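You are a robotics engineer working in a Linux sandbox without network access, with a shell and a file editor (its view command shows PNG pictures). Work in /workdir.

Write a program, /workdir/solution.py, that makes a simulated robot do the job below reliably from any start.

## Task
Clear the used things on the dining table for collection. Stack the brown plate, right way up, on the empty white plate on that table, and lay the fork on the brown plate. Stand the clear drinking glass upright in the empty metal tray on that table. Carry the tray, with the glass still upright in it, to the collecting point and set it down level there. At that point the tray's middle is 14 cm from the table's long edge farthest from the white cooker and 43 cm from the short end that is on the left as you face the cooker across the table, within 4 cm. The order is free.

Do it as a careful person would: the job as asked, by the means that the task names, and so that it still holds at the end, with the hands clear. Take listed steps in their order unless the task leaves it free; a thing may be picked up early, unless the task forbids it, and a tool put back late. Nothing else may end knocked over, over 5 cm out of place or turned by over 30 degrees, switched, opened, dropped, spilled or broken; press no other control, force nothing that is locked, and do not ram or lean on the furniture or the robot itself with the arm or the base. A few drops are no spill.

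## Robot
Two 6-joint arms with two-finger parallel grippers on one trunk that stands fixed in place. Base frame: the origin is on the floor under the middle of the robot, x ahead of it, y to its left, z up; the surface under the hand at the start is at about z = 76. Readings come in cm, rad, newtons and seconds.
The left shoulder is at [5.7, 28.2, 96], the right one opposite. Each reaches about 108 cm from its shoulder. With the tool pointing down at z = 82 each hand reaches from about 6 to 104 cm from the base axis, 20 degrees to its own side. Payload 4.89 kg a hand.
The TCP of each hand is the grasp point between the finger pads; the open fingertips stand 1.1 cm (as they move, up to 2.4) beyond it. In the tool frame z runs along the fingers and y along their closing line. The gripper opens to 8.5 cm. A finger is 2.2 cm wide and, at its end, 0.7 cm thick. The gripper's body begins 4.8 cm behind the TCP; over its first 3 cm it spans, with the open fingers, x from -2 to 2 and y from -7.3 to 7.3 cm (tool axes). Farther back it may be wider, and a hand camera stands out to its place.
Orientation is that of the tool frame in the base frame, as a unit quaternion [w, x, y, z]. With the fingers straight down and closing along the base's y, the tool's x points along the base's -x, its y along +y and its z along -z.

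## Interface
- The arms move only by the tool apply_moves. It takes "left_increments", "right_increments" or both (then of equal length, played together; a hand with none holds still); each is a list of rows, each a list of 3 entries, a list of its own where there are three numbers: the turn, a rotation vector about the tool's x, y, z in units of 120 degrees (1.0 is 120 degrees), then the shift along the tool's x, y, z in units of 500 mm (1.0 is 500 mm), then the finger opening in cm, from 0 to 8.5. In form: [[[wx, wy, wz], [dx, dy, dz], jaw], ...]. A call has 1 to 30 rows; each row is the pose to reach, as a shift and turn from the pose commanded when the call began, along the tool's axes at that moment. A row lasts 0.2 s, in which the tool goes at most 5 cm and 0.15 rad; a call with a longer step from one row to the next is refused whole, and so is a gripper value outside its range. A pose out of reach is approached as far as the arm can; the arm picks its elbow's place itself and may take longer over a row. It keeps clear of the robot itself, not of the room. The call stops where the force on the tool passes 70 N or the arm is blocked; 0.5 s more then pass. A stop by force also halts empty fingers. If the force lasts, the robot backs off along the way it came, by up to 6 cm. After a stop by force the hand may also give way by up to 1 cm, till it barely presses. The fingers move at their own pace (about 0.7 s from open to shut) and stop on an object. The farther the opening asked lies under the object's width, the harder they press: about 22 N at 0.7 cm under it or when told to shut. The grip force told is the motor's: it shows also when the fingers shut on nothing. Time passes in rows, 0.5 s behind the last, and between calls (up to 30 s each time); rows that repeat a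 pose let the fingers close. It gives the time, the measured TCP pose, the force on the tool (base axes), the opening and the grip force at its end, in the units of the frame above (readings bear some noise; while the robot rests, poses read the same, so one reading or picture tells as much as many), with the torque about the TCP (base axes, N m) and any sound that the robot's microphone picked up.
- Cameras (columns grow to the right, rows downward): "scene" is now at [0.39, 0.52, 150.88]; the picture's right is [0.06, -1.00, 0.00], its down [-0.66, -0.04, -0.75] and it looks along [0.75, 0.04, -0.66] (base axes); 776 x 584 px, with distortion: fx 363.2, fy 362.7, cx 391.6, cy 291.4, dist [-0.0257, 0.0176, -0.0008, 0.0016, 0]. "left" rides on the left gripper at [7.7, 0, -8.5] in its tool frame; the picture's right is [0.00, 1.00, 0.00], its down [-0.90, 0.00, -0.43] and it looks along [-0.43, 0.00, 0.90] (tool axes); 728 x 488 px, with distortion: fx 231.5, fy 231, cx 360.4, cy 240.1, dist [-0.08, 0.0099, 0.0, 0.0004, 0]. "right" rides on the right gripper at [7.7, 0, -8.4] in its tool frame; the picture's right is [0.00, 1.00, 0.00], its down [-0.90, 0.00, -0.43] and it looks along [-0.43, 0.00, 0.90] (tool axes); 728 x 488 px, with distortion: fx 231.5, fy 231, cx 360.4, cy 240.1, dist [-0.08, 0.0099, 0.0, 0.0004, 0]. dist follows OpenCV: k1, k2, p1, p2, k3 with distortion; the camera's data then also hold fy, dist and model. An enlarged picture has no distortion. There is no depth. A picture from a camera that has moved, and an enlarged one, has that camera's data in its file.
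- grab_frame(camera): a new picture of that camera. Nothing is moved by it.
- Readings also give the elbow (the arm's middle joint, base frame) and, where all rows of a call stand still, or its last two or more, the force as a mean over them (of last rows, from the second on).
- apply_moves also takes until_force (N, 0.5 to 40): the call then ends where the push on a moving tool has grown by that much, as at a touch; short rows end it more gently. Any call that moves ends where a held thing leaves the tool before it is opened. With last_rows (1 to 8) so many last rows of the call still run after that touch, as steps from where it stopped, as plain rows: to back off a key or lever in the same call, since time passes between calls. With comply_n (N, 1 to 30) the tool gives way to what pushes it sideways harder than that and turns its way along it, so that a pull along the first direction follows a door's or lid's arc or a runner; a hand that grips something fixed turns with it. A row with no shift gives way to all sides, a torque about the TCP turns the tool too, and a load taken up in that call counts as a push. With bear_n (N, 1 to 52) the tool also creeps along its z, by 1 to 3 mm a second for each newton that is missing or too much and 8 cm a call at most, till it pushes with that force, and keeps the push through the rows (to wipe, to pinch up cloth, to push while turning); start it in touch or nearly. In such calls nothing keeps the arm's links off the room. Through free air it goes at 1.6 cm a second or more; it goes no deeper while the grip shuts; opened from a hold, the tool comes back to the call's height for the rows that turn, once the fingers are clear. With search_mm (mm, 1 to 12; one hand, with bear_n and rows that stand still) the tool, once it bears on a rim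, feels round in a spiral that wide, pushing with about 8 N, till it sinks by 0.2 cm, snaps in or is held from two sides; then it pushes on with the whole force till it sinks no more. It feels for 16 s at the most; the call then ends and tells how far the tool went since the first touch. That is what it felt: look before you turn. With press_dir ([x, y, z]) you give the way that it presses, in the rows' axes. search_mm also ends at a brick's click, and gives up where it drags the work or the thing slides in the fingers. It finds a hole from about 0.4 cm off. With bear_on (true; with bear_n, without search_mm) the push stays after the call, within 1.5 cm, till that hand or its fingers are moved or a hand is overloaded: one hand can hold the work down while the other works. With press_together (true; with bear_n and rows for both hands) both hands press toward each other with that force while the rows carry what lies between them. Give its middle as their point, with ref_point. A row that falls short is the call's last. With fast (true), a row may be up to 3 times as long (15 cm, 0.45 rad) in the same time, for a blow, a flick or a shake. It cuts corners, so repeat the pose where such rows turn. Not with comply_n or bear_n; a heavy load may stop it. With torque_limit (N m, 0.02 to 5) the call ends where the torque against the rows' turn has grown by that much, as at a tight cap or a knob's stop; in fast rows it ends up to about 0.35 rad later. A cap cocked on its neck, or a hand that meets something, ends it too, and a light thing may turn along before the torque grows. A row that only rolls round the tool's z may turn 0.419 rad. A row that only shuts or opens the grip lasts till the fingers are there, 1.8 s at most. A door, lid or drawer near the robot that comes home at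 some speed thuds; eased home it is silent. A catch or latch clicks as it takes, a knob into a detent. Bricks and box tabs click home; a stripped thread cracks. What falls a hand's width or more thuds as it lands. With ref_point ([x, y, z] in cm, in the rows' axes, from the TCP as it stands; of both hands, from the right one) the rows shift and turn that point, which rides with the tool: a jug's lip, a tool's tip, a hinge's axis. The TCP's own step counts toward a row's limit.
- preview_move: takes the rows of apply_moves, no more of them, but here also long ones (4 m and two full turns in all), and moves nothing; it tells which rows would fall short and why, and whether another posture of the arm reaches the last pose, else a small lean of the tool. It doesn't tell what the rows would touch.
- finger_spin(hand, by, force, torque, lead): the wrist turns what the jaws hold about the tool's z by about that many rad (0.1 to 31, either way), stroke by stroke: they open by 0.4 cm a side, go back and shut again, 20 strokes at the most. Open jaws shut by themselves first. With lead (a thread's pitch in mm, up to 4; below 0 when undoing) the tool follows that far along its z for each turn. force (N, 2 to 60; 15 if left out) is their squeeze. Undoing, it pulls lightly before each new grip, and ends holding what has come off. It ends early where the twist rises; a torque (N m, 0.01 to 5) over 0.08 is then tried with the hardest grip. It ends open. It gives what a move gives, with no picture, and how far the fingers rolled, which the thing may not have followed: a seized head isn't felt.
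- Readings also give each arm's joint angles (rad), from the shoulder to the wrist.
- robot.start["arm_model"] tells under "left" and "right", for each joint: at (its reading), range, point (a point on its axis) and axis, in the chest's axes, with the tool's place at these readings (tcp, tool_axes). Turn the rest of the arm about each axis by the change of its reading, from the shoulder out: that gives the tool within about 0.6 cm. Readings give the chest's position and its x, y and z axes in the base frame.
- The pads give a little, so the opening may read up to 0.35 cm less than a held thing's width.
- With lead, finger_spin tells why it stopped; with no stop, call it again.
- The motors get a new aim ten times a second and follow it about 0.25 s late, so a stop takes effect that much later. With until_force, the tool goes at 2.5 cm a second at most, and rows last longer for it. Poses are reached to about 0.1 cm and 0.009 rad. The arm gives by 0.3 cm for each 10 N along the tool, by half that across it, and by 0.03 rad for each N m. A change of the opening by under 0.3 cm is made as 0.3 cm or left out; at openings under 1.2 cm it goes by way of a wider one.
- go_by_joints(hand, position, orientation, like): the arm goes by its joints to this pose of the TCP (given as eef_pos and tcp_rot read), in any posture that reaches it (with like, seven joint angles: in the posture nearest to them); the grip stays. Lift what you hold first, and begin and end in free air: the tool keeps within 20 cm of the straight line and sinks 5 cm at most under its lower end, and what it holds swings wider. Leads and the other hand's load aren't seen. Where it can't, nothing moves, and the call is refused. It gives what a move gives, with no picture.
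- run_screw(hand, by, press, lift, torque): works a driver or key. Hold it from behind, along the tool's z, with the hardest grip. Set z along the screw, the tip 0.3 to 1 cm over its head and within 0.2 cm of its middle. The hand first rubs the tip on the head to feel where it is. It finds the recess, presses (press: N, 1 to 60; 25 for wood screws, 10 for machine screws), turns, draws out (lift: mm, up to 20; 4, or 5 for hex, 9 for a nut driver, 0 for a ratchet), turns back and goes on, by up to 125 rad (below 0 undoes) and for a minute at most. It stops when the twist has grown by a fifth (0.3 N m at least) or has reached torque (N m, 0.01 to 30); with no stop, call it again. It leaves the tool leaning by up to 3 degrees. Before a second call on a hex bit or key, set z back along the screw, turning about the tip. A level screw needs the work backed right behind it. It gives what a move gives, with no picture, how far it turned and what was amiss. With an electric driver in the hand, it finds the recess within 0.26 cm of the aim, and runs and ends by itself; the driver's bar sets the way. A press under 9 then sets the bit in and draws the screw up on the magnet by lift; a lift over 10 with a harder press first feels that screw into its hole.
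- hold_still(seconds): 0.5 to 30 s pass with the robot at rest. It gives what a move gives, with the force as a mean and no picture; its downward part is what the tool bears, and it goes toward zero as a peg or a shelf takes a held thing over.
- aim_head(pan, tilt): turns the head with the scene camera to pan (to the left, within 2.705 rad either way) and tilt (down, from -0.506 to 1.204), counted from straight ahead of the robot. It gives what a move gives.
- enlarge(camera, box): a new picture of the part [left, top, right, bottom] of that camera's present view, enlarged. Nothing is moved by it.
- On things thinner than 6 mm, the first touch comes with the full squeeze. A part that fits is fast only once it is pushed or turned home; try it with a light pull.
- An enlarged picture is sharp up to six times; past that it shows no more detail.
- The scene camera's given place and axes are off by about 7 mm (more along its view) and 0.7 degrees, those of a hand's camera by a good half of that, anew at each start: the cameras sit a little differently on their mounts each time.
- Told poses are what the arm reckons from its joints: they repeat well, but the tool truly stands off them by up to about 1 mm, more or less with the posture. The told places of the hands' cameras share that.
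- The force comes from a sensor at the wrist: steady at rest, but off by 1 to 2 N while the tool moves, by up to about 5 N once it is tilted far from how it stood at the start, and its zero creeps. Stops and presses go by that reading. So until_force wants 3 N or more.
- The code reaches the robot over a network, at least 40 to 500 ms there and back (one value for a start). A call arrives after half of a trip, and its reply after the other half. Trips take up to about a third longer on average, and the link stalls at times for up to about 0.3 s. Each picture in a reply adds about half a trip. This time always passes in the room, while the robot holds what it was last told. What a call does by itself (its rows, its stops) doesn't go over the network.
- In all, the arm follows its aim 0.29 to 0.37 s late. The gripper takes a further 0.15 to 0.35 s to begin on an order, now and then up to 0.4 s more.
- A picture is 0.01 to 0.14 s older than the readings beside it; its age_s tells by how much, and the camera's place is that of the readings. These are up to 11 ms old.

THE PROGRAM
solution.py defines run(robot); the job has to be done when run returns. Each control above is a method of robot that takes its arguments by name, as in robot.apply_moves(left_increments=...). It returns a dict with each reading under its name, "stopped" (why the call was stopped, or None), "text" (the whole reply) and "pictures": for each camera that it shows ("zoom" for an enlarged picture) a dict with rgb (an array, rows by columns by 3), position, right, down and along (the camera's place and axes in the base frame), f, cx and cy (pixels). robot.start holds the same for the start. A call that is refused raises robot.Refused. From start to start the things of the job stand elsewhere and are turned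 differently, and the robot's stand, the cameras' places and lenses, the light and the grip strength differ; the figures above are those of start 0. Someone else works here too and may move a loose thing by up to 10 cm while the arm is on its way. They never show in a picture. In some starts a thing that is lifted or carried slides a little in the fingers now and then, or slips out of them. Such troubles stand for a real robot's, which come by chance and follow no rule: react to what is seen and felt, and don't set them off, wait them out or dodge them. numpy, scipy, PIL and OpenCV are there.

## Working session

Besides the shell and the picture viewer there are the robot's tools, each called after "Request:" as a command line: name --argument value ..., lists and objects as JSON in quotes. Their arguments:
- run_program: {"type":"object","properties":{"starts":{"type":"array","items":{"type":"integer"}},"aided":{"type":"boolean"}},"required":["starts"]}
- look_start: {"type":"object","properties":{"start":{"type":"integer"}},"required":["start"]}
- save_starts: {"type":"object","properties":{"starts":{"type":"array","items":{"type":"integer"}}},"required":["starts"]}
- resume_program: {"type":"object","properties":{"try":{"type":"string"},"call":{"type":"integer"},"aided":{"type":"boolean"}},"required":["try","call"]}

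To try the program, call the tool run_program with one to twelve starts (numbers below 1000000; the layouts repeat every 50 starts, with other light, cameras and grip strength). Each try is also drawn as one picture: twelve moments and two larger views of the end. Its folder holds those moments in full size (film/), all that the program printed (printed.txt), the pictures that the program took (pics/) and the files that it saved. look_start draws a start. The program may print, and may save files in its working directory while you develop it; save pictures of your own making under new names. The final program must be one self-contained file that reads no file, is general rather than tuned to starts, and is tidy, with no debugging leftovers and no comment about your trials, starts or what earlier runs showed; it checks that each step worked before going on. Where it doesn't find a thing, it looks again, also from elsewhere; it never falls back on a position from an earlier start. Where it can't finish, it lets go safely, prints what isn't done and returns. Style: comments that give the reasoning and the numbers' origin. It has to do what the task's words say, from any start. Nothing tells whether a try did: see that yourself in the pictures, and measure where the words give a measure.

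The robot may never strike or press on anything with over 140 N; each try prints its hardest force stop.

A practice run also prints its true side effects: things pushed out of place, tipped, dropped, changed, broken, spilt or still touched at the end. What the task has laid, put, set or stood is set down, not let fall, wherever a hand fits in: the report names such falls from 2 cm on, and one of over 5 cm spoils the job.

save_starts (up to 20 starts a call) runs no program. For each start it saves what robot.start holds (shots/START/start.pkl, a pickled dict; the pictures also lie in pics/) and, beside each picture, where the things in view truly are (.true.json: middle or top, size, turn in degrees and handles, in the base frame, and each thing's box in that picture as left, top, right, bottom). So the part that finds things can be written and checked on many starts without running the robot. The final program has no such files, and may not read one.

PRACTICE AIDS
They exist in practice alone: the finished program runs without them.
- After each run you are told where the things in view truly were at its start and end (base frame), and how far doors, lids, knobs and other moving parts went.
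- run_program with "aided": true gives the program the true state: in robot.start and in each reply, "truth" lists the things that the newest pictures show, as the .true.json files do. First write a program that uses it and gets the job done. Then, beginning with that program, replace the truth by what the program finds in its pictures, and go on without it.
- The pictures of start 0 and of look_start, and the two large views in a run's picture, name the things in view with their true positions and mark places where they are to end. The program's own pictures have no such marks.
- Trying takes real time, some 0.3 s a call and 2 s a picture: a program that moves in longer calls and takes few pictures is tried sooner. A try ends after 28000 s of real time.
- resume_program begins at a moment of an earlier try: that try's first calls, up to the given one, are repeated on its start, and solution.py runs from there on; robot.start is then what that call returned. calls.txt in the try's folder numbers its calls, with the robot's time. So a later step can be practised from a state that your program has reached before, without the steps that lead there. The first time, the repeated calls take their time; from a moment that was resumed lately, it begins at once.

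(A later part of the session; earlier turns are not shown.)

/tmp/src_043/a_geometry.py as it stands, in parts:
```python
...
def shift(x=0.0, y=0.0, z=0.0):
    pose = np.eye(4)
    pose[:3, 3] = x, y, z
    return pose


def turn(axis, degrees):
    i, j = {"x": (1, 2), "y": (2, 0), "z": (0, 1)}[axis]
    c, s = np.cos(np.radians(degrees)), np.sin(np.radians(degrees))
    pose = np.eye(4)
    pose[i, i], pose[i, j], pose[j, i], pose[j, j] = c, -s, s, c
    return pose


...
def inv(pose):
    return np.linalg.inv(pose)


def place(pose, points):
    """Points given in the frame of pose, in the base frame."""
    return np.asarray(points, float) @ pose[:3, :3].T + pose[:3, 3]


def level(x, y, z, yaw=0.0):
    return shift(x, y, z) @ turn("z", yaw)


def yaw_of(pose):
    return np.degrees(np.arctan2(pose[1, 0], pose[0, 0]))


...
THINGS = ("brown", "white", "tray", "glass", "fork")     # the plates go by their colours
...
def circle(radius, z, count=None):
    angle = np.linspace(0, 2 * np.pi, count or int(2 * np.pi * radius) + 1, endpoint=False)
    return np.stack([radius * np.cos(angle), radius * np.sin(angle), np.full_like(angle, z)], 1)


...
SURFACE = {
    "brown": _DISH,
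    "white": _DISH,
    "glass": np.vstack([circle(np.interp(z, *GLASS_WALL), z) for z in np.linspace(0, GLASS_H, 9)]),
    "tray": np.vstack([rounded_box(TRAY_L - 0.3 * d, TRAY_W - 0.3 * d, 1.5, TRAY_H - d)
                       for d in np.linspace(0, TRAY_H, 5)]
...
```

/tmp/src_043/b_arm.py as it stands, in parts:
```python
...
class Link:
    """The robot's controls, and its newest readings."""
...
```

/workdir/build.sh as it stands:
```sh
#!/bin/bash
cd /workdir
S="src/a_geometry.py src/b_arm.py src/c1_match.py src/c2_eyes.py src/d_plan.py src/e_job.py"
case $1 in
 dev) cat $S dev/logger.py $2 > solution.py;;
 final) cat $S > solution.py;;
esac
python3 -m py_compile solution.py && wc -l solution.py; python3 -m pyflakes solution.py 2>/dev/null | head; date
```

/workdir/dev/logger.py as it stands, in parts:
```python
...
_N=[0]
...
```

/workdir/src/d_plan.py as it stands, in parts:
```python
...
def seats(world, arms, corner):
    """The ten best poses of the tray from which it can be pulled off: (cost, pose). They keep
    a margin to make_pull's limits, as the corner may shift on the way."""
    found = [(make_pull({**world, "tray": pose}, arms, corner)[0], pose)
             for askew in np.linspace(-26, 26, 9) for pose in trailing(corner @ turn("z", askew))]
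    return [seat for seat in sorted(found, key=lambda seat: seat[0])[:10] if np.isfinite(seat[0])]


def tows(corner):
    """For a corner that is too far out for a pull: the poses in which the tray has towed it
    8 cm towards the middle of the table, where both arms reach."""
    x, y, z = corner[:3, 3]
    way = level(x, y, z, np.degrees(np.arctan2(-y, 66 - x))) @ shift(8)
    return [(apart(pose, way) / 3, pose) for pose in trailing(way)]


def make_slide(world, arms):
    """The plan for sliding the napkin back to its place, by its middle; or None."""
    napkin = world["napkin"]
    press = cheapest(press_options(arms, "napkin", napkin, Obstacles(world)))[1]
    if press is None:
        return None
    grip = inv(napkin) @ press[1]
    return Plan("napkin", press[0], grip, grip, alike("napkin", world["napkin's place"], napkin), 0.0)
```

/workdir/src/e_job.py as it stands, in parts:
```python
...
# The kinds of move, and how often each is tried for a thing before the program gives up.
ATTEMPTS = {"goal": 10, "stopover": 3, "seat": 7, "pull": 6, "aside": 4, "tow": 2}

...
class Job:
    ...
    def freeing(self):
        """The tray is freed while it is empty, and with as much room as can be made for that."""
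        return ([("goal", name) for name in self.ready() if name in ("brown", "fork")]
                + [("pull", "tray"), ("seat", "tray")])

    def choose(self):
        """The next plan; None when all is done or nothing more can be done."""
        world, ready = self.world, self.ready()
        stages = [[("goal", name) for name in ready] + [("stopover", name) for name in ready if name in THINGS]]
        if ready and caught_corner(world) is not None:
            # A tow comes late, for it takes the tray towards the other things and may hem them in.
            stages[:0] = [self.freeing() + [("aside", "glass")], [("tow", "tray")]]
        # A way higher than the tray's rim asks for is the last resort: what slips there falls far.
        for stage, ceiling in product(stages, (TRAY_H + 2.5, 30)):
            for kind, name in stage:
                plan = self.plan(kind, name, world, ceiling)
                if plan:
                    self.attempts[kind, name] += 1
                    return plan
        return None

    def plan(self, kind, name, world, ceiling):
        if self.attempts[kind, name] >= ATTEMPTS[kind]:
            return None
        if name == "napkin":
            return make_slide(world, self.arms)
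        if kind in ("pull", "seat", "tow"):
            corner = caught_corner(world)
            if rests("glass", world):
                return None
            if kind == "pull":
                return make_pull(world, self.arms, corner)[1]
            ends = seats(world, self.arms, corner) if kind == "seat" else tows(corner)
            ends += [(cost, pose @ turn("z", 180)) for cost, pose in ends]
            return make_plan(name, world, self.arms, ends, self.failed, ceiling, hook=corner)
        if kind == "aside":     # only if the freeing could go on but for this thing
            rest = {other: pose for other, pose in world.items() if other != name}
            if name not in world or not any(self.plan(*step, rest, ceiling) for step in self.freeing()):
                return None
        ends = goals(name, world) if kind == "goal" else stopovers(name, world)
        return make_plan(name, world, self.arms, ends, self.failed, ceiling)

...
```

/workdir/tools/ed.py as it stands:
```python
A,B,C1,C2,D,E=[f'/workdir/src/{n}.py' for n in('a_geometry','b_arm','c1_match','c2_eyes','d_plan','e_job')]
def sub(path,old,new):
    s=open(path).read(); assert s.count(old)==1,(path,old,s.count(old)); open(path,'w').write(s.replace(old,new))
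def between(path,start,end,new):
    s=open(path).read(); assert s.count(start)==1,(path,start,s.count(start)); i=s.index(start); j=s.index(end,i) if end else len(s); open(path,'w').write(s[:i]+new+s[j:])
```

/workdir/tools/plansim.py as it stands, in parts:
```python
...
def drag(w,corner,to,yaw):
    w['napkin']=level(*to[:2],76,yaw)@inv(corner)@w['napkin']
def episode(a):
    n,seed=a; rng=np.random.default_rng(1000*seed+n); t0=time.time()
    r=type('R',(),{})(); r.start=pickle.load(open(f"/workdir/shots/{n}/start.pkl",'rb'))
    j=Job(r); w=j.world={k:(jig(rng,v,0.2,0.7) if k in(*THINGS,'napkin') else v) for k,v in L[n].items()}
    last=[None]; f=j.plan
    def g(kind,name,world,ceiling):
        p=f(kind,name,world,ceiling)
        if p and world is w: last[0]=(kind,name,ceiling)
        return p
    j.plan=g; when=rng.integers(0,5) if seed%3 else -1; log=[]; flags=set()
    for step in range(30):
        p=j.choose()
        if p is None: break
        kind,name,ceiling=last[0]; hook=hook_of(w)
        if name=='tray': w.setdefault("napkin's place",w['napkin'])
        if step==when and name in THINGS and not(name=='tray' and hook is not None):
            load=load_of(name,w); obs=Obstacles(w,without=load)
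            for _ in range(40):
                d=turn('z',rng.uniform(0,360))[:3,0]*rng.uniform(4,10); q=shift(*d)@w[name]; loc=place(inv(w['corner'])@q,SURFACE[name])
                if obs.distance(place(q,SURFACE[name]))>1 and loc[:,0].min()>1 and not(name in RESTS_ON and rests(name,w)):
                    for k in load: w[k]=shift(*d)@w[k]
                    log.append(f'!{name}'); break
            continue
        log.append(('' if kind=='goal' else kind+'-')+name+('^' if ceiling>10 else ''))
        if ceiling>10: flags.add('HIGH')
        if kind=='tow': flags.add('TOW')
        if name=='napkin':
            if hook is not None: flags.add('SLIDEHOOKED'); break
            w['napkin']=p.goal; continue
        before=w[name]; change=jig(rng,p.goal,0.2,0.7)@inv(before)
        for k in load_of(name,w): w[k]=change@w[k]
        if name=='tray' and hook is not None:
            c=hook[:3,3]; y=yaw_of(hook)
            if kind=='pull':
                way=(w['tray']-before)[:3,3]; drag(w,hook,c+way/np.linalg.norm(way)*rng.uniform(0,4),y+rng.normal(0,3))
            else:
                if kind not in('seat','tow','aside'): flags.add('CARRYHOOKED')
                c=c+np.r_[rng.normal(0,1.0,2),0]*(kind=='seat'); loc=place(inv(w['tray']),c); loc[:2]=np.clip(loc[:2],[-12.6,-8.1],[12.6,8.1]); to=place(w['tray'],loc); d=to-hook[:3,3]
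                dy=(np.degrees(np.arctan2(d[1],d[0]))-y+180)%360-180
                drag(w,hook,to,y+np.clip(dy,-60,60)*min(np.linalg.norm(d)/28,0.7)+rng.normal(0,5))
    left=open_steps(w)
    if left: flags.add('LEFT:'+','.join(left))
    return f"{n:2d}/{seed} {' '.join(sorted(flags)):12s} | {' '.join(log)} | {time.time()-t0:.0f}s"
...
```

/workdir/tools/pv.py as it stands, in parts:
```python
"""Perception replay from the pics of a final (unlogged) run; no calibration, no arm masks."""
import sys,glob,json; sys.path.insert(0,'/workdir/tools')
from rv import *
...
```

```bash
cd /workdir; timeout 575 python3 tools/plansim.py src 1 13 27,42
```

```text
49 [27, 42]
27/1              | brown aside-glass fork pull-tray !glass glass tray | 51s
42/1 CARRYHOOKED LEFT:napkin SLIDEHOOKED | brown aside-glass !fork glass tray fork napkin | 74s
27/2              | brown !glass fork pull-tray glass tray napkin | 28s
42/2              | !brown brown aside-glass fork seat-tray pull-tray glass tray | 39s
27/3              | brown aside-glass fork pull-tray glass tray napkin | 28s
42/3              | brown aside-glass fork seat-tray pull-tray glass tray napkin | 39s
27/4              | brown aside-glass fork pull-tray glass tray | 27s
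42/4              | brown !glass fork seat-tray pull-tray glass tray | 48s
27/5              | brown aside-glass fork pull-tray glass tray | 26s
42/5              | brown aside-glass !fork fork seat-tray pull-tray glass tray | 39s
27/6              | brown aside-glass fork pull-tray glass tray | 27s
42/6              | brown aside-glass fork seat-tray pull-tray glass tray napkin | 30s
27/7              | !brown brown aside-glass fork pull-tray glass tray napkin | 24s
42/7              | !brown brown aside-glass fork seat-tray pull-tray glass tray napkin | 31s
27/8              | brown aside-glass !fork fork pull-tray glass tray napkin | 24s
42/8              | brown !glass aside-glass fork seat-tray pull-tray glass tray | 48s
27/9              | brown aside-glass fork pull-tray glass tray | 22s
42/9              | brown aside-glass fork seat-tray pull-tray glass tray napkin | 30s
27/10              | brown aside-glass fork pull-tray !glass glass tray | 25s
42/10              | brown aside-glass fork seat-tray seat-tray seat-tray pull-tray glass tray napkin | 39s
27/11              | brown aside-glass fork pull-tray !glass glass tray | 26s
42/11              | brown aside-glass fork seat-tray pull-tray glass tray napkin | 33s
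27/12              | brown aside-glass fork pull-tray glass tray | 25s
42/12              | brown aside-glass fork seat-tray pull-tray glass tray napkin | 35s
```

```bash
kill -- -$(cat /tmp/bash_jobs.1000/1453aeb7a5b7/pid); cd /workdir; grep -v "^[ 0-9/]*  *|" /tmp/base_hooked.txt | tail -n +10; wc -l /tmp/base_hooked.txt; python3 - <<'E'
import sys; sys.path.insert(0,'/workdir/tools')
from ed import *
sub(D,'''def make_slide(world, arms):''','''def nudges(world):
    """For a tray that hems the fork in: its poses 5 cm off that leave the fingers the 4 cm they
    need, with its middle still well inside the table's edge. The more room, the better."""
    fork = cKDTree(place(world["fork"], SURFACE["fork"]))
    poses = [world["tray"] @ shift(*offset) for offset in [(0, 0, 0), *circle(5, 0, 12)]]
    rooms = [fork.query(place(pose, SURFACE["tray"]))[0].min() for pose in poses]
    return [(-room, pose) for room, pose in zip(rooms, poses)
            if rooms[0] < 4 < room and (inv(world["corner"]) @ pose)[0, 3] > 11]


def make_slide(world, arms):''')
sub(E,'''"aside": 4, "tow": 2}''','''"aside": 4, "nudge": 2, "tow": 2}''')
sub(E,'''            stages[:0] = [self.freeing() + [("aside", "glass")], [("tow", "tray")]]
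''','''            nudge = [("nudge", "tray")] if "fork" in ready else []
            stages[:0] = [self.freeing() + [("aside", "glass")] + nudge, [("tow", "tray")]]
''')
sub(E,'''        if kind in ("pull", "seat", "tow"):''','''        if kind in ("pull", "seat", "nudge", "tow"):''')
sub(E,'''            ends = seats(world, self.arms, corner) if kind == "seat" else tows(corner)
            ends += [(cost, pose @ turn("z", 180)) for cost, pose in ends]
''','''            if kind == "nudge":
                ends = nudges(world)
            else:
                ends = seats(world, self.arms, corner) if kind == "seat" else tows(corner)
                ends += [(cost, pose @ turn("z", 180)) for cost, pose in ends]
''')
E
sed -i "s/if kind not in('seat','tow','aside')/if kind not in('seat','tow','nudge')/" tools/plansim.py
timeout 500 python3 tools/plansim.py src 1 2 42,27
```

```text
27/5 HIGH         | brown fork^ seat-tray !glass seat-tray seat-tray seat-tray seat-tray pull-tray glass tray napkin | 47s
42/5 HIGH         | brown fork^ seat-tray pull-tray glass tray napkin | 25s
43/5 TOW          | !brown brown fork aside-glass seat-tray seat-tray seat-tray tow-tray seat-tray pull-tray glass tray napkin | 34s
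27/6 HIGH         | brown fork^ pull-tray glass tray napkin | 21s
42/6 HIGH         | brown fork^ seat-tray pull-tray glass tray | 27s
11/7 TOW          | !brown brown fork seat-tray seat-tray seat-tray tow-tray seat-tray pull-tray glass tray napkin | 26s
27/7 HIGH         | !brown brown fork^ seat-tray aside-glass seat-tray pull-tray glass tray | 44s
42/7 HIGH         | !brown brown fork^ seat-tray pull-tray glass tray napkin | 30s
145 /tmp/base_hooked.txt
49 [42, 27]
42/1              | brown aside-glass !fork nudge-tray fork seat-tray pull-tray glass tray napkin | 40s
27/1              | brown aside-glass fork pull-tray !glass glass tray | 26sbash: kill: (-12991) - No such process
```

```bash
cd /workdir; python3 - <<'E'
import sys; sys.path.insert(0,'/workdir/tools')
from ed import *
P='/workdir/tools/plansim.py'
sub(P,"when=rng.integers(0,5) if seed%3 else -1;","when=set(rng.integers(0,5,2)) if seed>=100 else {rng.integers(0,5) if seed%3 else -1};")
sub(P,"if step==when and name in THINGS and not(name=='tray' and hook is not None):","if step in when and name in THINGS and (seed>=100 or not(name=='tray' and hook is not None)):")
sub(P,"""                    log.append(f'!{name}'); break""","""                    if name=='tray' and hook is not None:
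                        loc=place(inv(w['tray']),hook[:3,3]); loc[:2]=np.clip(loc[:2],[-12.6,-8.1],[12.6,8.1]); drag(w,hook,place(w['tray'],loc),yaw_of(hook)+rng.normal(0,5))
                    log.append(f'!{name}'); break""")
E
rm -rf /tmp/src_sim; cp -r src /tmp/src_sim; nohup python3 tools/plansim.py /tmp/src_sim 100 108 > /tmp/new_hooked.txt 2>&1 &
sleep 575; grep -v "^[ 0-9/]*  *|" /tmp/new_hooked.txt; wc -l /tmp/new_hooked.txt
```

```text
49 [1, 2, 4, 5, 8, 11, 13, 17, 21, 23, 25, 26, 27, 28, 30, 33, 34, 35, 39, 40, 42, 43, 45, 49]
13/101 TOW          | brown fork !tray seat-tray !tray tow-tray seat-tray pull-tray glass tray napkin | 19s
53 /tmp/new_hooked.txt
```

```bash
cd /workdir; cat > tools/ss.py <<'E'
"""Contact sheet of a run's survey pictures."""
import sys,glob
from PIL import Image, ImageDraw
fs=sorted(glob.glob(f'/workdir/runs/{sys.argv[1]}/pics/*_scene.png'))[2:]
w,h=555,285; n=3
o=Image.new('RGB',(w*n,h*((len(fs)+n-1)//n)))
for i,f in enumerate(fs):
    im=Image.open(f).convert('RGB').crop((230,200,600,390)).resize((w,h),Image.LANCZOS)
    ImageDraw.Draw(im).text((5,5),f.split('/')[-1],fill=(255,255,0)); o.paste(im,(w*(i%n),h*(i//n)))
o.save('/tmp/o.png')
E
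python3 tools/ss.py 050_start31445
```

```text
(no output)
```

View /tmp/o.png

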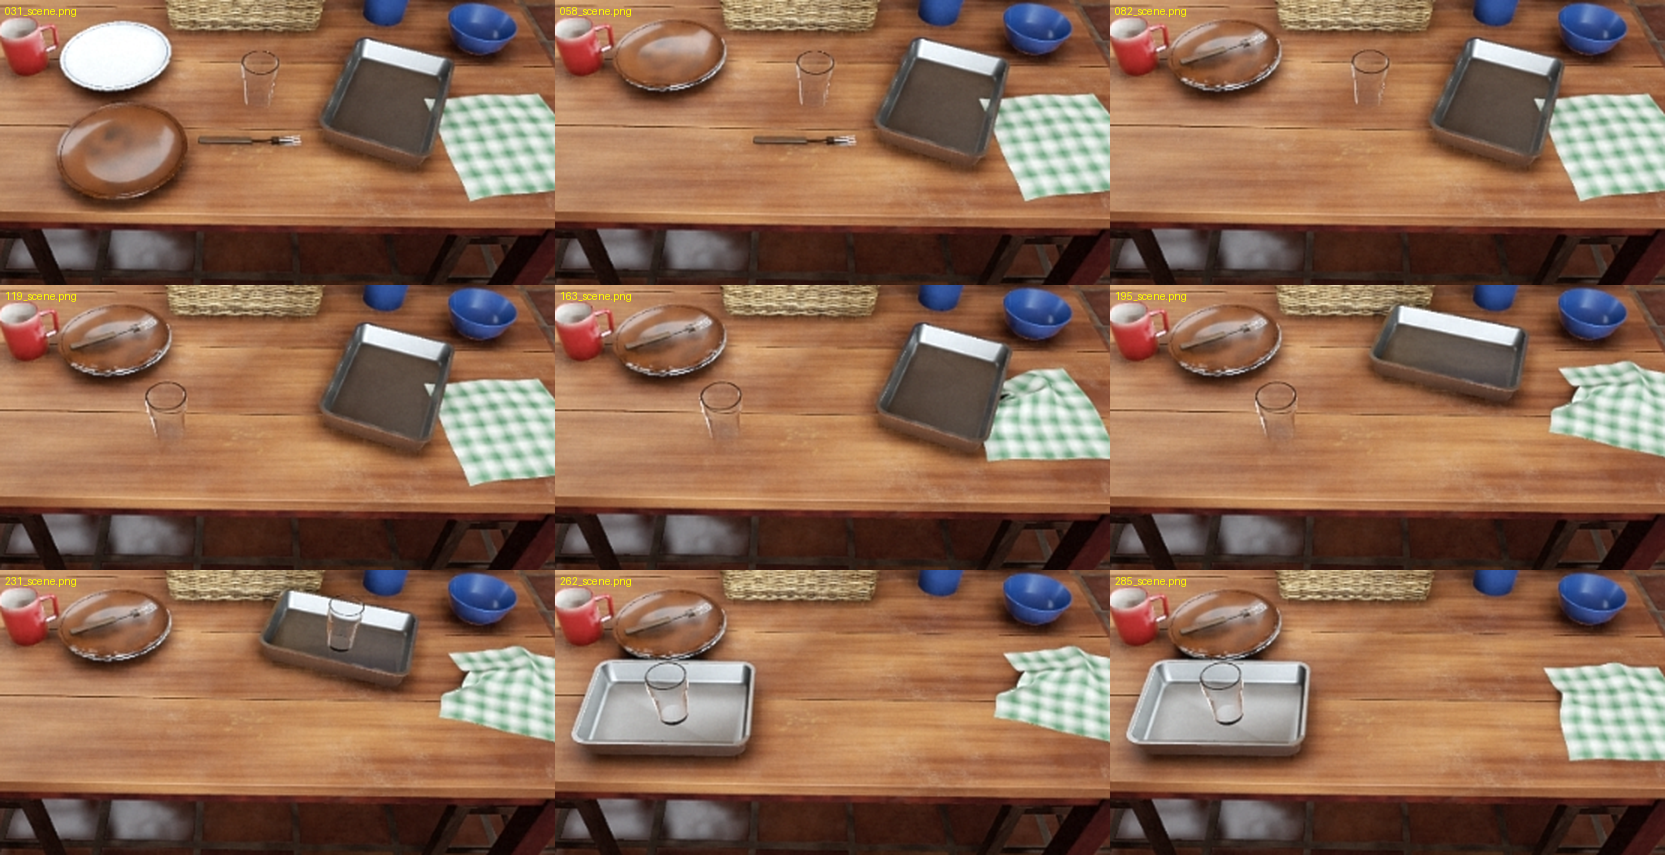

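```bash
cd /workdir; ./build.sh dev; grep -v "^[ 0-9/]*  *|" /tmp/new_hooked.txt; wc -l /tmp/new_hooked.txt
```

```text
1640 solution.py
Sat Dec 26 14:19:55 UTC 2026
49 [1, 2, 4, 5, 8, 11, 13, 17, 21, 23, 25, 26, 27, 28, 30, 33, 34, 35, 39, 40, 42, 43, 45, 49]
13/101 TOW          | brown fork !tray seat-tray !tray tow-tray seat-tray pull-tray glass tray napkin | 19s
13/102 TOW          | !brown !brown brown fork seat-tray tow-tray seat-tray pull-tray glass tray napkin | 20s
57 /tmp/new_hooked.txt
```

Request:
resume_program --try "050_start777777" --call 64 --aided true

```text
start 777777: the program crashed; ended at 154 s after 0 calls; force stops 0; side effects: none; picture: runs/055_start777777/film.png
truly, at the start (base frame, cm): plate middle [65.0, 21.0, 77.4], turned -90.0 degrees; plate middle [91.0, 31.0, 77.4], turned -90.0 degrees; fork middle [78.2, -4.3, 76.4], turned 5.0 degrees; glass middle [81.0, 3.4, 80.7], turned -159.0 degrees; baking tin middle [75.8, -20.7, 78.3], turned 163.0 degrees; dinner place top [70.0, 35.0, 76.0], turned -90.0 degrees; mug middle [90.8, 47.5, 80.6], turned -60.0 degrees; green napkin middle [70.2, -43.1, 76.1], its own corners [[56.3, -32.5, 76.1], [59.2, -56.2, 76.1], [83.2, -53.5, 76.1], [80.3, -29.8, 76.6]], 100% lying open
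truly, at the end (base frame, cm): plate middle [90.6, 31.1, 78.3], turned -80.0 degrees; plate middle [91.1, 31.1, 77.4], turned -91.0 degrees; fork middle [78.2, -4.3, 76.4], turned 5.0 degrees; glass middle [81.0, 3.4, 80.7], turned -159.0 degrees; baking tin middle [68.4, -18.9, 78.7], turned -154.0 degrees; dinner place top [70.0, 35.0, 76.0], turned -90.0 degrees; green napkin middle [70.9, -39.0, 76.1], its own corners [[54.7, -32.7, 76.1], [64.2, -54.6, 76.1], [86.4, -45.1, 76.1], [76.6, -23.5, 77.1]], 100% lying open
Traceback (most recent call last):
  File "solution.py", line 1554, in run
    job = Job(robot)
  File "solution.py", line 1243, in __init__
    self.eyes = Eyes(self.link, self.arms)
                ~~~~^^^^^^^^^^^^^^^^^^^^^^
  File "solution.py", line 745, in __init__
    self.mount = {side: inv(arm.pose) @ camera_pose(self.lens[side]) for side, arm in self.arms.items()}
                                                    ~~~~~~~~~^^^^^^
KeyError: 'left'
```

```bash
cd /workdir; cat > dev/x_resume.py <<'E'


_link_init=Link.__init__
def _resumed(self,robot):
    _link_init(self,robot)
    self.state['pictures']={c:robot.grab_frame(camera=c)['pictures'][c] for c in('scene','left','right')}
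Link.__init__=_resumed
E
./build.sh dev dev/x_resume.py; wc -l /tmp/new_hooked.txt
```

```text
1647 solution.py
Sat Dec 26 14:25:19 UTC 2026
85 /tmp/new_hooked.txt
```

Request:
resume_program --try "050_start777777" --call 64 --aided true

```text
start 777777: the program ran to its end; ended at 1137 s after 406 calls; force stops 0; side effects: napkin was pushed out of place; picture: runs/056_start777777/film.png
truly, at the start (base frame, cm): plate middle [65.0, 21.0, 77.4], turned -90.0 degrees; plate middle [91.0, 31.0, 77.4], turned -90.0 degrees; fork middle [78.2, -4.3, 76.4], turned 5.0 degrees; glass middle [81.0, 3.4, 80.7], turned -159.0 degrees; baking tin middle [75.8, -20.7, 78.3], turned 163.0 degrees; dinner place top [70.0, 35.0, 76.0], turned -90.0 degrees; mug middle [90.8, 47.5, 80.6], turned -60.0 degrees; green napkin middle [70.2, -43.1, 76.1], its own corners [[56.3, -32.5, 76.1], [59.2, -56.2, 76.1], [83.2, -53.5, 76.1], [80.3, -29.8, 76.6]], 100% lying open
truly, at the end (base frame, cm): plate middle [90.6, 31.1, 78.3], turned -80.0 degrees; plate middle [91.1, 31.1, 77.4], turned -91.0 degrees; fork middle [77.2, -25.3, 76.4], turned 12.0 degrees; glass middle [67.0, 27.2, 81.2], turned 9.0 degrees; baking tin middle [66.7, 27.1, 78.3], turned -91.0 degrees; dinner place top [70.0, 35.0, 76.0], turned -90.0 degrees
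Not done: the brown plate is not stacked on the white plate
Not done: the fork does not lie on the brown plate
Not done: the napkin is not back in its place
```

```bash
cd /workdir; cut -c1-250 runs/056_start777777/notes.txt | sed 's/,76\.0//g' | grep -v "take True\|carry True\|set_down True\|sunk" | head -90; grep -v "^[ 0-9/]*  *|" /tmp/new_hooked.txt; wc -l /tmp/new_hooked.txt
```

```text
[21] calibrate 13s br0.68 br0.67 br0.76 wh0.29 wh0.65 wh0.65 wh0.67 tr0.50 tr0.33 tr0.93 tr0.61 tr0.62 tr0.65 gl0.92 gl1.07 gl0.88 gl0.92 gl0.95 gl0.65 gl0.55 fo1.09 fo1.00 fo0.89 fo0.76 fo0.65 fo0.72 fo0.29
[23] corner (53.4,70.3 y-1) co1.26
[28] SURVEY 8s brown(91.4,31.1)e0.8 whiteNone trayNone glass(80.6,3.2)e0.5 fork(77.4,-4.4 y5)e0.8 napkin(69.8,-39.3 y21)e1.1!! | br0.78 wh0.28 tr0.58 gl1.05 fo1.00 fo0.37 na0.53
[30]  SEARCH left brown(91.4,31.1)e0.8 whiteNone trayNone glass(80.6,3.2)e0.5 fork(77.4,-4.4 y5)e0.8 napkin(69.8,-39.3 y21)e1.1!! | wh0.23 tr0.27
[32]  SEARCH left brown(91.4,31.1)e0.8 whiteNone trayNone glass(80.6,3.2)e0.5 fork(77.4,-4.4 y5)e0.8 napkin(69.8,-39.3 y21)e1.1!! | wh0.22 tr0.39
[34]  SEARCH left brown(91.4,31.1)e0.8 whiteNone trayNone glass(80.6,3.2)e0.5 fork(77.4,-4.4 y5)e0.8 napkin(69.8,-39.3 y21)e1.1!! | wh0.22 tr0.41
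[37]  SEARCH right brown(91.4,31.1)e0.8 whiteNone tray(68.7,-18.9 y26)e0.3 glass(80.6,3.2)e0.5 fork(77.4,-4.4 y5)e0.8 napkin(69.8,-39.3 y21)e1.1!! | wh0.33 tr0.87
[39]  SEARCH right brown(91.4,31.1)e0.8 whiteNone tray(68.7,-18.9 y26)e0.3 glass(80.6,3.2)e0.5 fork(77.4,-4.4 y5)e0.8 napkin(69.8,-39.3 y21)e1.1!! | wh0.28
[41]  SEARCH right brown(91.4,31.1)e0.8 whiteNone tray(68.7,-18.9 y26)e0.3 glass(80.6,3.2)e0.5 fork(77.4,-4.4 y5)e0.8 napkin(69.8,-39.3 y21)e1.1!! | wh0.40
[42]  plan pull tray none 0s
[42]  plan seat tray none 1s
[42]  plan pull tray none 0s
[42]  plan seat tray none 1s
[42]  plan aside glass none 1s
[42]  plan pull tray none 0s
[42]  plan seat tray none 1s
[42]  plan pull tray none 0s
[42]  plan seat tray none 1s
[42]  plan aside glass none 1s
[42]  plan tow tray none 0s
[42]  plan tow tray none 0s
[42] PLAN goal glass right lean 15 to (68.7,-18.9) turn 1 2s
[45]   close glass (80.6,3.4)e0.4 moved 0.2 gl1.08 gl0.07
[51]   close tray (67.7,-19.3 y24)e0.8!! moved 1.2 tr0.63
[54]   close tray (67.6,-19.3 y24)e0.9!! moved 1.2 tr0.79
[64] SURVEY 10s brown(91.4,31.1)e0.8 whiteNone tray(67.7,-19.4 y24)e0.9!! glass(68.7,-19.2,76.4)e0.5 fork(77.5,-4.5 y4)e0.7 napkin(69.8,-39.3 y21)e1.1!! | br0.94 wh0.29 tr0.93 gl1.17 gl1.24 fo1.43 fo0.36 na0.81
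[66]  SEARCH left brown(91.4,31.1)e0.8 whiteNone tray(67.7,-19.4 y24)e0.9!! glass(68.7,-19.2,76.4)e0.5 fork(77.5,-4.5 y4)e0.7 napkin(69.8,-39.3 y21)e1.1!! | wh0.19
[68]  SEARCH left brown(91.4,31.1)e0.8 whiteNone tray(67.7,-19.4 y24)e0.9!! glass(68.7,-19.2,76.4)e0.5 fork(77.5,-4.5 y4)e0.7 napkin(69.8,-39.3 y21)e1.1!! | wh0.20
[70]  SEARCH left brown(91.4,31.1)e0.8 whiteNone tray(67.7,-19.4 y24)e0.9!! glass(68.7,-19.2,76.4)e0.5 fork(77.5,-4.5 y4)e0.7 napkin(69.8,-39.3 y21)e1.1!! | wh0.23
[73]  SEARCH right brown(91.4,31.1)e0.8 whiteNone tray(67.7,-19.4 y24)e0.9!! glass(68.7,-19.2,76.4)e0.5 fork(77.5,-4.5 y4)e0.7 napkin(69.8,-39.3 y21)e1.1!! | wh0.33
[75]  SEARCH right brown(91.4,31.1)e0.8 whiteNone tray(67.7,-19.4 y24)e0.9!! glass(68.7,-19.2,76.4)e0.5 fork(77.5,-4.5 y4)e0.7 napkin(69.8,-39.3 y21)e1.1!! | wh0.32
[77]  SEARCH right brown(91.4,31.1)e0.8 whiteNone tray(67.7,-19.4 y24)e0.9!! glass(68.7,-19.2,76.4)e0.5 fork(77.5,-4.5 y4)e0.7 napkin(69.8,-39.3 y21)e1.1!! | wh0.36
[78]  plan pull tray none 0s
[78]  plan seat tray none 0s
[78]  plan pull tray none 0s
[78]  plan seat tray none 1s
[78]  plan aside glass none 1s
[78]  plan pull tray none 0s
[78]  plan seat tray none 0s
[78]  plan pull tray none 0s
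[78]  plan seat tray none 1s
[78]  plan aside glass none 1s
[78]  plan tow tray none 0s
[78]  plan tow tray none 0s
[78] PLAN goal tray left lean 8 to (66.6,27.0) turn 65 0s
[81]   close tray (67.7,-19.5 y24)e0.9!! moved 0.1 tr0.93
[96] SURVEY 9s brown(91.4,31.1)e0.8 whiteNone tray(66.6,27.9 y88)e0.2 glass(66.7,28.6,76.4)e0.2 forkNone napkin(72.4,-1.3 y35)e37.7!! | br0.94 wh0.48 tr1.11 gl1.33 gl1.34 fo0.51 fo0.38 na0.72
[98]  SEARCH left brown(91.4,31.1)e0.8 whiteNone tray(66.6,27.9 y88)e0.2 glass(66.7,28.6,76.4)e0.2 forkNone napkin(72.4,-1.3 y35)e0.5 | wh0.39 fo0.59 fo0.30
[100]  SEARCH left brown(91.4,31.1)e0.8 whiteNone tray(66.6,27.9 y88)e0.2 glass(66.7,28.6,76.4)e0.2 forkNone napkin(72.4,-1.3 y35)e0.5 | wh0.44 fo0.53 fo0.20
[102]  SEARCH left brown(91.4,31.1)e0.8 whiteNone tray(66.6,27.9 y88)e0.2 glass(66.7,28.6,76.4)e0.2 forkNone napkin(72.4,-1.3 y35)e0.5 | wh0.45 fo0.55 fo0.23
[105]  SEARCH right brown(91.4,31.1)e0.8 whiteNone tray(66.6,27.9 y88)e0.2 glass(66.7,28.6,76.4)e0.2 forkNone napkin(72.4,-1.3 y35)e0.5 | wh0.25 fo0.55 fo0.00
[107]  SEARCH right brown(91.4,31.1)e0.8 whiteNone tray(66.6,27.9 y88)e0.2 glass(66.7,28.6,76.4)e0.2 forkNone napkin(72.4,-1.3 y35)e0.5 | wh0.29 fo0.58 fo0.34
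[109]  SEARCH right brown(91.4,31.1)e0.8 whiteNone tray(66.6,27.9 y88)e0.2 glass(66.7,28.6,76.4)e0.2 forkNone napkin(72.4,-1.3 y35)e0.5 | wh0.28 fo0.58 fo0.42
[110]  plan pull tray none 0s
[110]  plan seat tray none 0s
[110]  plan pull tray none 0s
[110]  plan seat tray none 1s
[110]  plan aside glass none 1s
[110]  plan pull tray none 0s
[110]  plan seat tray none 0s
[110]  plan pull tray none 0s
[110]  plan seat tray none 1s
[110]  plan aside glass none 1s
[110]  plan tow tray none 0s
[110]  plan tow tray none 0s
[110] PLAN goal napkin left lean 0 to (69.8,-39.3) turn -14 0s
[113]   close napkin (72.3,-1.4 y35)e0.6 moved 0.2 na0.84
[115]   slid
[121] SURVEY 6s brown(91.4,31.1)e0.8 whiteNone tray(67.7,9.1 y70)e0.5 glass(68.2,10.0,76.4)e0.3 forkNone napkin(70.0,-22.4 y39)e0.8!! | br0.93 wh0.44 tr0.85 gl1.11 gl1.12 fo0.57 fo0.38 na0.61
[123]  SEARCH left brown(91.4,31.1)e0.8 whiteNone tray(67.7,9.1 y70)e0.5 glass(68.2,10.0,76.4)e0.3 forkNone napkin(70.0,-22.4 y39)e0.8!! | wh0.45 fo0.60 fo0.26
[125]  SEARCH left brown(91.4,31.1)e0.8 whiteNone tray(67.7,9.1 y70)e0.5 glass(68.2,10.0,76.4)e0.3 forkNone napkin(70.0,-22.4 y39)e0.8!! | wh0.49 fo0.59 fo0.26
[127]  SEARCH left brown(91.4,31.1)e0.8 whiteNone tray(67.7,9.1 y70)e0.5 glass(68.2,10.0,76.4)e0.3 forkNone napkin(70.0,-22.4 y39)e0.8!! | wh0.49 fo0.61 fo0.21
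[130]  SEARCH right brown(91.4,31.1)e0.8 whiteNone tray(67.7,9.1 y70)e0.5 glass(68.2,10.0,76.4)e0.3 forkNone napkin(70.0,-22.4 y39)e0.8!! | wh0.46 fo0.48 fo0.00
[132]  SEARCH right brown(91.4,31.1)e0.8 whiteNone tray(67.7,9.1 y70)e0.5 glass(68.2,10.0,76.4)e0.3 forkNone napkin(70.0,-22.4 y39)e0.8!! | wh0.37 fo0.61 fo0.38
[134]  SEARCH right brown(91.4,31.1)e0.8 whiteNone tray(67.7,9.1 y70)e0.5 glass(68.2,10.0,76.4)e0.3 forkNone napkin(70.0,-22.4 y39)e0.8!! | wh0.37 fo0.58 fo0.40
[135]  plan pull tray none 0s
[135]  plan seat tray none 0s
[135]  plan pull tray none 0s
[135] PLAN seat tray right lean 8 to (72.6,2.7) turn -76 2s
[135] PLAN aside glass left lean 15 to (81.9,-6.2) turn -6 4s
[138]   close glass (68.4,9.9,76.4)e0.1 moved 0.2 fa0.63 fa0.43 fa0.46 fa0.68 fa0.55 fa0.26 fa0.58 fa0.41 fa0.34 gl0.78 gl1.14
[155] SURVEY 6s brown(91.4,31.1)e0.8 whiteNone tray(67.8,9.0 y70)e0.5 glass(81.5,-6.6)e0.7 forkNone napkin(70.0,-22.4 y39)e0.8 | br0.94 wh0.44 tr1.01 gl1.24 gl0.18 fo0.57 fo0.37 na0.73
[157]  SEARCH left brown(91.4,31.1)e0.8 whiteNone tray(67.8,9.0 y70)e0.5 glass(81.5,-6.6)e0.7 forkNone napkin(70.0,-22.4 y39)e0.8 | wh0.41 fo0.56 fo0.26
[159]  SEARCH left brown(91.4,31.1)e0.8 whiteNone tray(67.8,9.0 y70)e0.5 glass(81.5,-6.6)e0.7 forkNone napkin(70.0,-22.4 y39)e0.8 | wh0.48 fo0.60 fo0.21
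[161]  SEARCH left brown(91.4,31.1)e0.8 whiteNone tray(67.8,9.0 y70)e0.5 glass(81.5,-6.6)e0.7 forkNone napkin(70.0,-22.4 y39)e0.8 | wh0.48 fo0.61 fo0.18
[164]  SEARCH right brown(91.4,31.1)e0.8 whiteNone tray(67.8,9.0 y70)e0.5 glass(81.5,-6.6)e0.7 forkNone napkin(70.0,-22.4 y39)e0.8 | wh0.48 fo0.50 fo0.00
[166]  SEARCH right brown(91.4,31.1)e0.8 whiteNone tray(67.8,9.0 y70)e0.5 glass(81.5,-6.6)e0.7 forkNone napkin(70.0,-22.4 y39)e0.8 | wh0.37 fo0.64 fo0.42
[168]  SEARCH right brown(91.4,31.1)e0.8 whiteNone tray(67.8,9.0 y70)e0.5 glass(81.5,-6.6)e0.7 forkNone napkin(70.0,-22.4 y39)e0.8 | wh0.32 fo0.59 fo0.46
[169]  plan pull tray none 0s
[169]  plan seat tray none 9s
49 [1, 2, 4, 5, 8, 11, 13, 17, 21, 23, 25, 26, 27, 28, 30, 33, 34, 35, 39, 40, 42, 43, 45, 49]
13/101 TOW          | brown fork !tray seat-tray !tray tow-tray seat-tray pull-tray glass tray napkin | 19s
13/102 TOW          | !brown !brown brown fork seat-tray tow-tray seat-tray pull-tray glass tray napkin | 20s
43/102 TOW          | brown fork !glass aside-glass !tray seat-tray tow-tray seat-tray pull-tray glass tray napkin | 43s
49/102 TOW          | brown fork aside-glass !tray seat-tray seat-tray tow-tray seat-tray seat-tray pull-tray glass tray napkin | 37s
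13/103 TOW          | !brown brown fork !tray seat-tray tow-tray seat-tray pull-tray glass tray napkin | 22s
26/104 TOW          | !brown brown !fork fork seat-tray seat-tray seat-tray aside-glass seat-tray tow-tray seat-tray tow-tray seat-tray pull-tray glass tray napkin | 47s
28/107 TOW          | !brown !brown brown fork aside-glass seat-tray seat-tray tow-tray seat-tray pull-tray glass tray napkin | 26s
193 /tmp/new_hooked.txt
```

```bash
cd /workdir; pgrep -fa "plansim" | head -3; cat >> dev/x_resume.py <<'E'
_bearings=Job.get_bearings
def _seeded(self):
    _bearings(self)
    self.world.update(white=shift(91.1,31.1,76),brown=shift(90.6,31.1,76.9),tray=level(68.4,-18.9,76,26))
    self.world["napkin's place"]=level(70.0,-43.1,76,6)
Job.get_bearings=_seeded
_choose=Job.choose
def _limited(self): return None if _N[0]>260 else _choose(self)
Job.choose=_limited
E
./build.sh dev dev/x_resume.py
```

```text
1656 solution.py
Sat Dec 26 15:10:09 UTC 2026
```

Request:
resume_program --try "050_start777777" --call 64 --aided true

```text
start 777777: the program ran to its end; ended at 639 s after 207 calls; force stops 0; side effects: napkin was pushed out of place; picture: runs/057_start777777/film.png
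truly, at the start (base frame, cm): plate middle [65.0, 21.0, 77.4], turned -90.0 degrees; plate middle [91.0, 31.0, 77.4], turned -90.0 degrees; fork middle [78.2, -4.3, 76.4], turned 5.0 degrees; glass middle [81.0, 3.4, 80.7], turned -159.0 degrees; baking tin middle [75.8, -20.7, 78.3], turned 163.0 degrees; dinner place top [70.0, 35.0, 76.0], turned -90.0 degrees; mug middle [90.8, 47.5, 80.6], turned -60.0 degrees; green napkin middle [70.2, -43.1, 76.1], its own corners [[56.3, -32.5, 76.1], [59.2, -56.2, 76.1], [83.2, -53.5, 76.1], [80.3, -29.8, 76.6]], 100% lying open
truly, at the end (base frame, cm): plate middle [90.6, 31.1, 78.3], turned -80.0 degrees; plate middle [91.1, 31.1, 77.4], turned -91.0 degrees; fork middle [90.2, 30.8, 79.3], turned 0.0 degrees; glass middle [68.1, 26.9, 81.1], turned 121.0 degrees; baking tin middle [66.9, 26.6, 78.2], turned 90.0 degrees; dinner place top [70.0, 35.0, 76.0], turned -90.0 degrees
Not done: the napkin is not back in its place
```

```bash
cd /workdir; cut -c1-250 runs/057_start777777/notes.txt | sed 's/,76\.0//g; s/brown([^ ]* white([^ ]* //; s/ | .*//' | grep -v "take True\|carry True\|sunk\|close " | head -120; python3 tools/ss.py 057_start777777
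```

```text
[21] calibrate 12s br0.68 br0.68 br0.77 wh0.28 wh0.61 wh0.64 wh0.66 tr0.54 tr0.33 tr0.93 tr0.62 tr0.62 tr0.65 gl0.92 gl1.07 gl0.85 gl0.87 gl0.95 gl0.58 gl0.55 fo1.08 fo0.97 fo0.90 fo0.76 fo0.69 fo0.41 fo0.30
[23] corner (53.1,70.0 y-0) co1.27
[28] SURVEY 8s tray(68.3,-18.9 y25)e0.1 glass(80.7,3.5)e0.3 fork(77.9,-4.1 y5)e0.4 napkin(70.7,-38.9 y22)e0.2
[28]  plan goal fork none 0s
[28]  plan pull tray none 0s
[28]  plan seat tray none 1s
[28]  plan goal fork none 0s
[28]  plan pull tray none 0s
[28]  plan seat tray none 1s
[28]  plan aside glass none 1s
[28] PLAN nudge tray right lean 8 to (67.9,-23.9) turn -0 0s
[38]   set_down True gap 0.29 F [0.0, -0.2, -0.7] dz -0.48
[46] SURVEY 8s tray(67.8,-23.6 y25)e0.4 glass(80.7,3.6)e0.3 fork(77.9,-4.1 y6)e0.4 napkin(70.7,-38.8 y23)e0.3
[46]  plan goal fork none 10s
[46]  plan pull tray none 0s
[46]  plan seat tray none 1s
[46] PLAN goal fork left lean 0 to (90.1,30.9) turn -6 1s
[46] PLAN aside glass left lean 15 to (66.9,17.9) turn 0 5s
[58]   set_down True gap 6.45 F [1.1, 0.6, 0.6] dz 0.05
[66] SURVEY 8s tray(67.8,-23.6 y25)e0.4 glass(66.9,18.1)e0.3 fork(77.9,-4.1 y5)e0.4 napkin(70.7,-38.8 y23)e0.3
[66] PLAN goal fork left lean 0 to (90.1,30.8) turn -5 1s
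[78]   set_down True gap 1.41 F [1.2, 0.5, 0.7] dz 0.27
[86] SURVEY 8s tray(67.8,-23.6 y25)e0.4 glass(66.9,18.1)e0.3 fork(90.2,30.8,78.6 y-1)e0.0 napkin(70.7,-38.8 y23)e0.3
[86]  plan pull tray none 0s
[86] PLAN seat tray right lean 8 to (80.5,-10.8) turn 49 3s
[96]   set_down True gap 0.29 F [-0.1, -1.0, 0.1] dz 0.24
[104] SURVEY 8s tray(80.4,-10.7 y75)e0.1 glass(66.9,18.1)e0.3 fork(90.2,30.8,78.6 y-1)e0.0 napkin(71.1,-38.1 y22)e0.2
[104] PLAN pull tray left lean 8 to (82.7,-2.0) turn -0 0s
[116]   STOP stopped in row 20 (left hand): the held thing left the tool; the commanded pose is now the measured one
[117]   STOP stopped in row 11 (left hand): the held thing left the tool; the commanded pose is now the measured one
[118]   STOP stopped in row 11 (left hand): the held thing left the tool; the commanded pose is now the measured one
[123]   pulled gap 0.29 F [1.2, 1.0, -0.6] to go 8.1
[131] SURVEY 8s tray(80.9,-9.9 y75)e0.3 glass(66.9,18.1)e0.3 fork(90.2,30.8,78.6 y-1)e0.0 napkin(73.9,-32.2 y21)e1.2!!
[131]  plan pull tray none 0s
[131] PLAN seat tray left lean 8 to (82.2,-8.5) turn -86 3s
[141]   set_down True gap 0.29 F [1.2, -0.2, -0.5] dz 0.06
[149] SURVEY 8s tray(81.8,-8.4 y-11)e0.3 glass(66.9,18.1)e0.3 fork(90.2,30.8,78.6 y-1)e0.0 napkin(67.7,-25.0 y48)e0.9!!
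[149] PLAN goal glass left lean 15 to (81.8,-8.4) turn 1 1s
[163]   set_down True gap 6.45 F [1.0, 0.6, 1.2] dz 0.13
[171] SURVEY 8s tray(81.8,-8.4 y-11)e0.3 glass(82.0,-8.4,76.4)e0.2 fork(90.2,30.8,78.6 y-1)e0.0 napkin(67.7,-25.0 y48)e0.9!!
[171] PLAN goal tray right lean 8 to (66.9,26.9) turn -79 1s
[179]   STOP stopped in row 8 (right hand): the held thing left the tool; the commanded pose is now the measured one
[179]   carry FAILED gap 0.00 F [-0.5, -0.2, 0.1] h3.0
[186] SURVEY 7s tray(78.5,1.8 y-33)e0.3 glass(79.0,3.0,76.4)e0.3 fork(90.2,30.8,78.6 y-1)e0.0 napkin(63.8,-11.8 y51)e14.6!!
[186]  plan pull tray none 0s
[186]  plan seat tray none 0s
[186]  plan pull tray none 0s
[186]  plan seat tray none 1s
[186]  plan aside glass none 1s
[186]  plan pull tray none 0s
[186]  plan seat tray none 0s
[186]  plan pull tray none 0s
[186]  plan seat tray none 1s
[186]  plan aside glass none 1s
[186]  plan tow tray none 0s
[186]  plan tow tray none 0s
[186] PLAN goal tray left lean 8 to (66.9,26.9) turn -57 0s
[196]   set_down True gap 0.29 F [2.3, -0.2, -1.3] dz 0.00
[204] SURVEY 8s tray(66.7,26.6 y-90)e0.2 glass(67.8,27.0,76.4)e0.3 fork(90.2,30.8,78.6 y-1)e0.0 napkinNone
```

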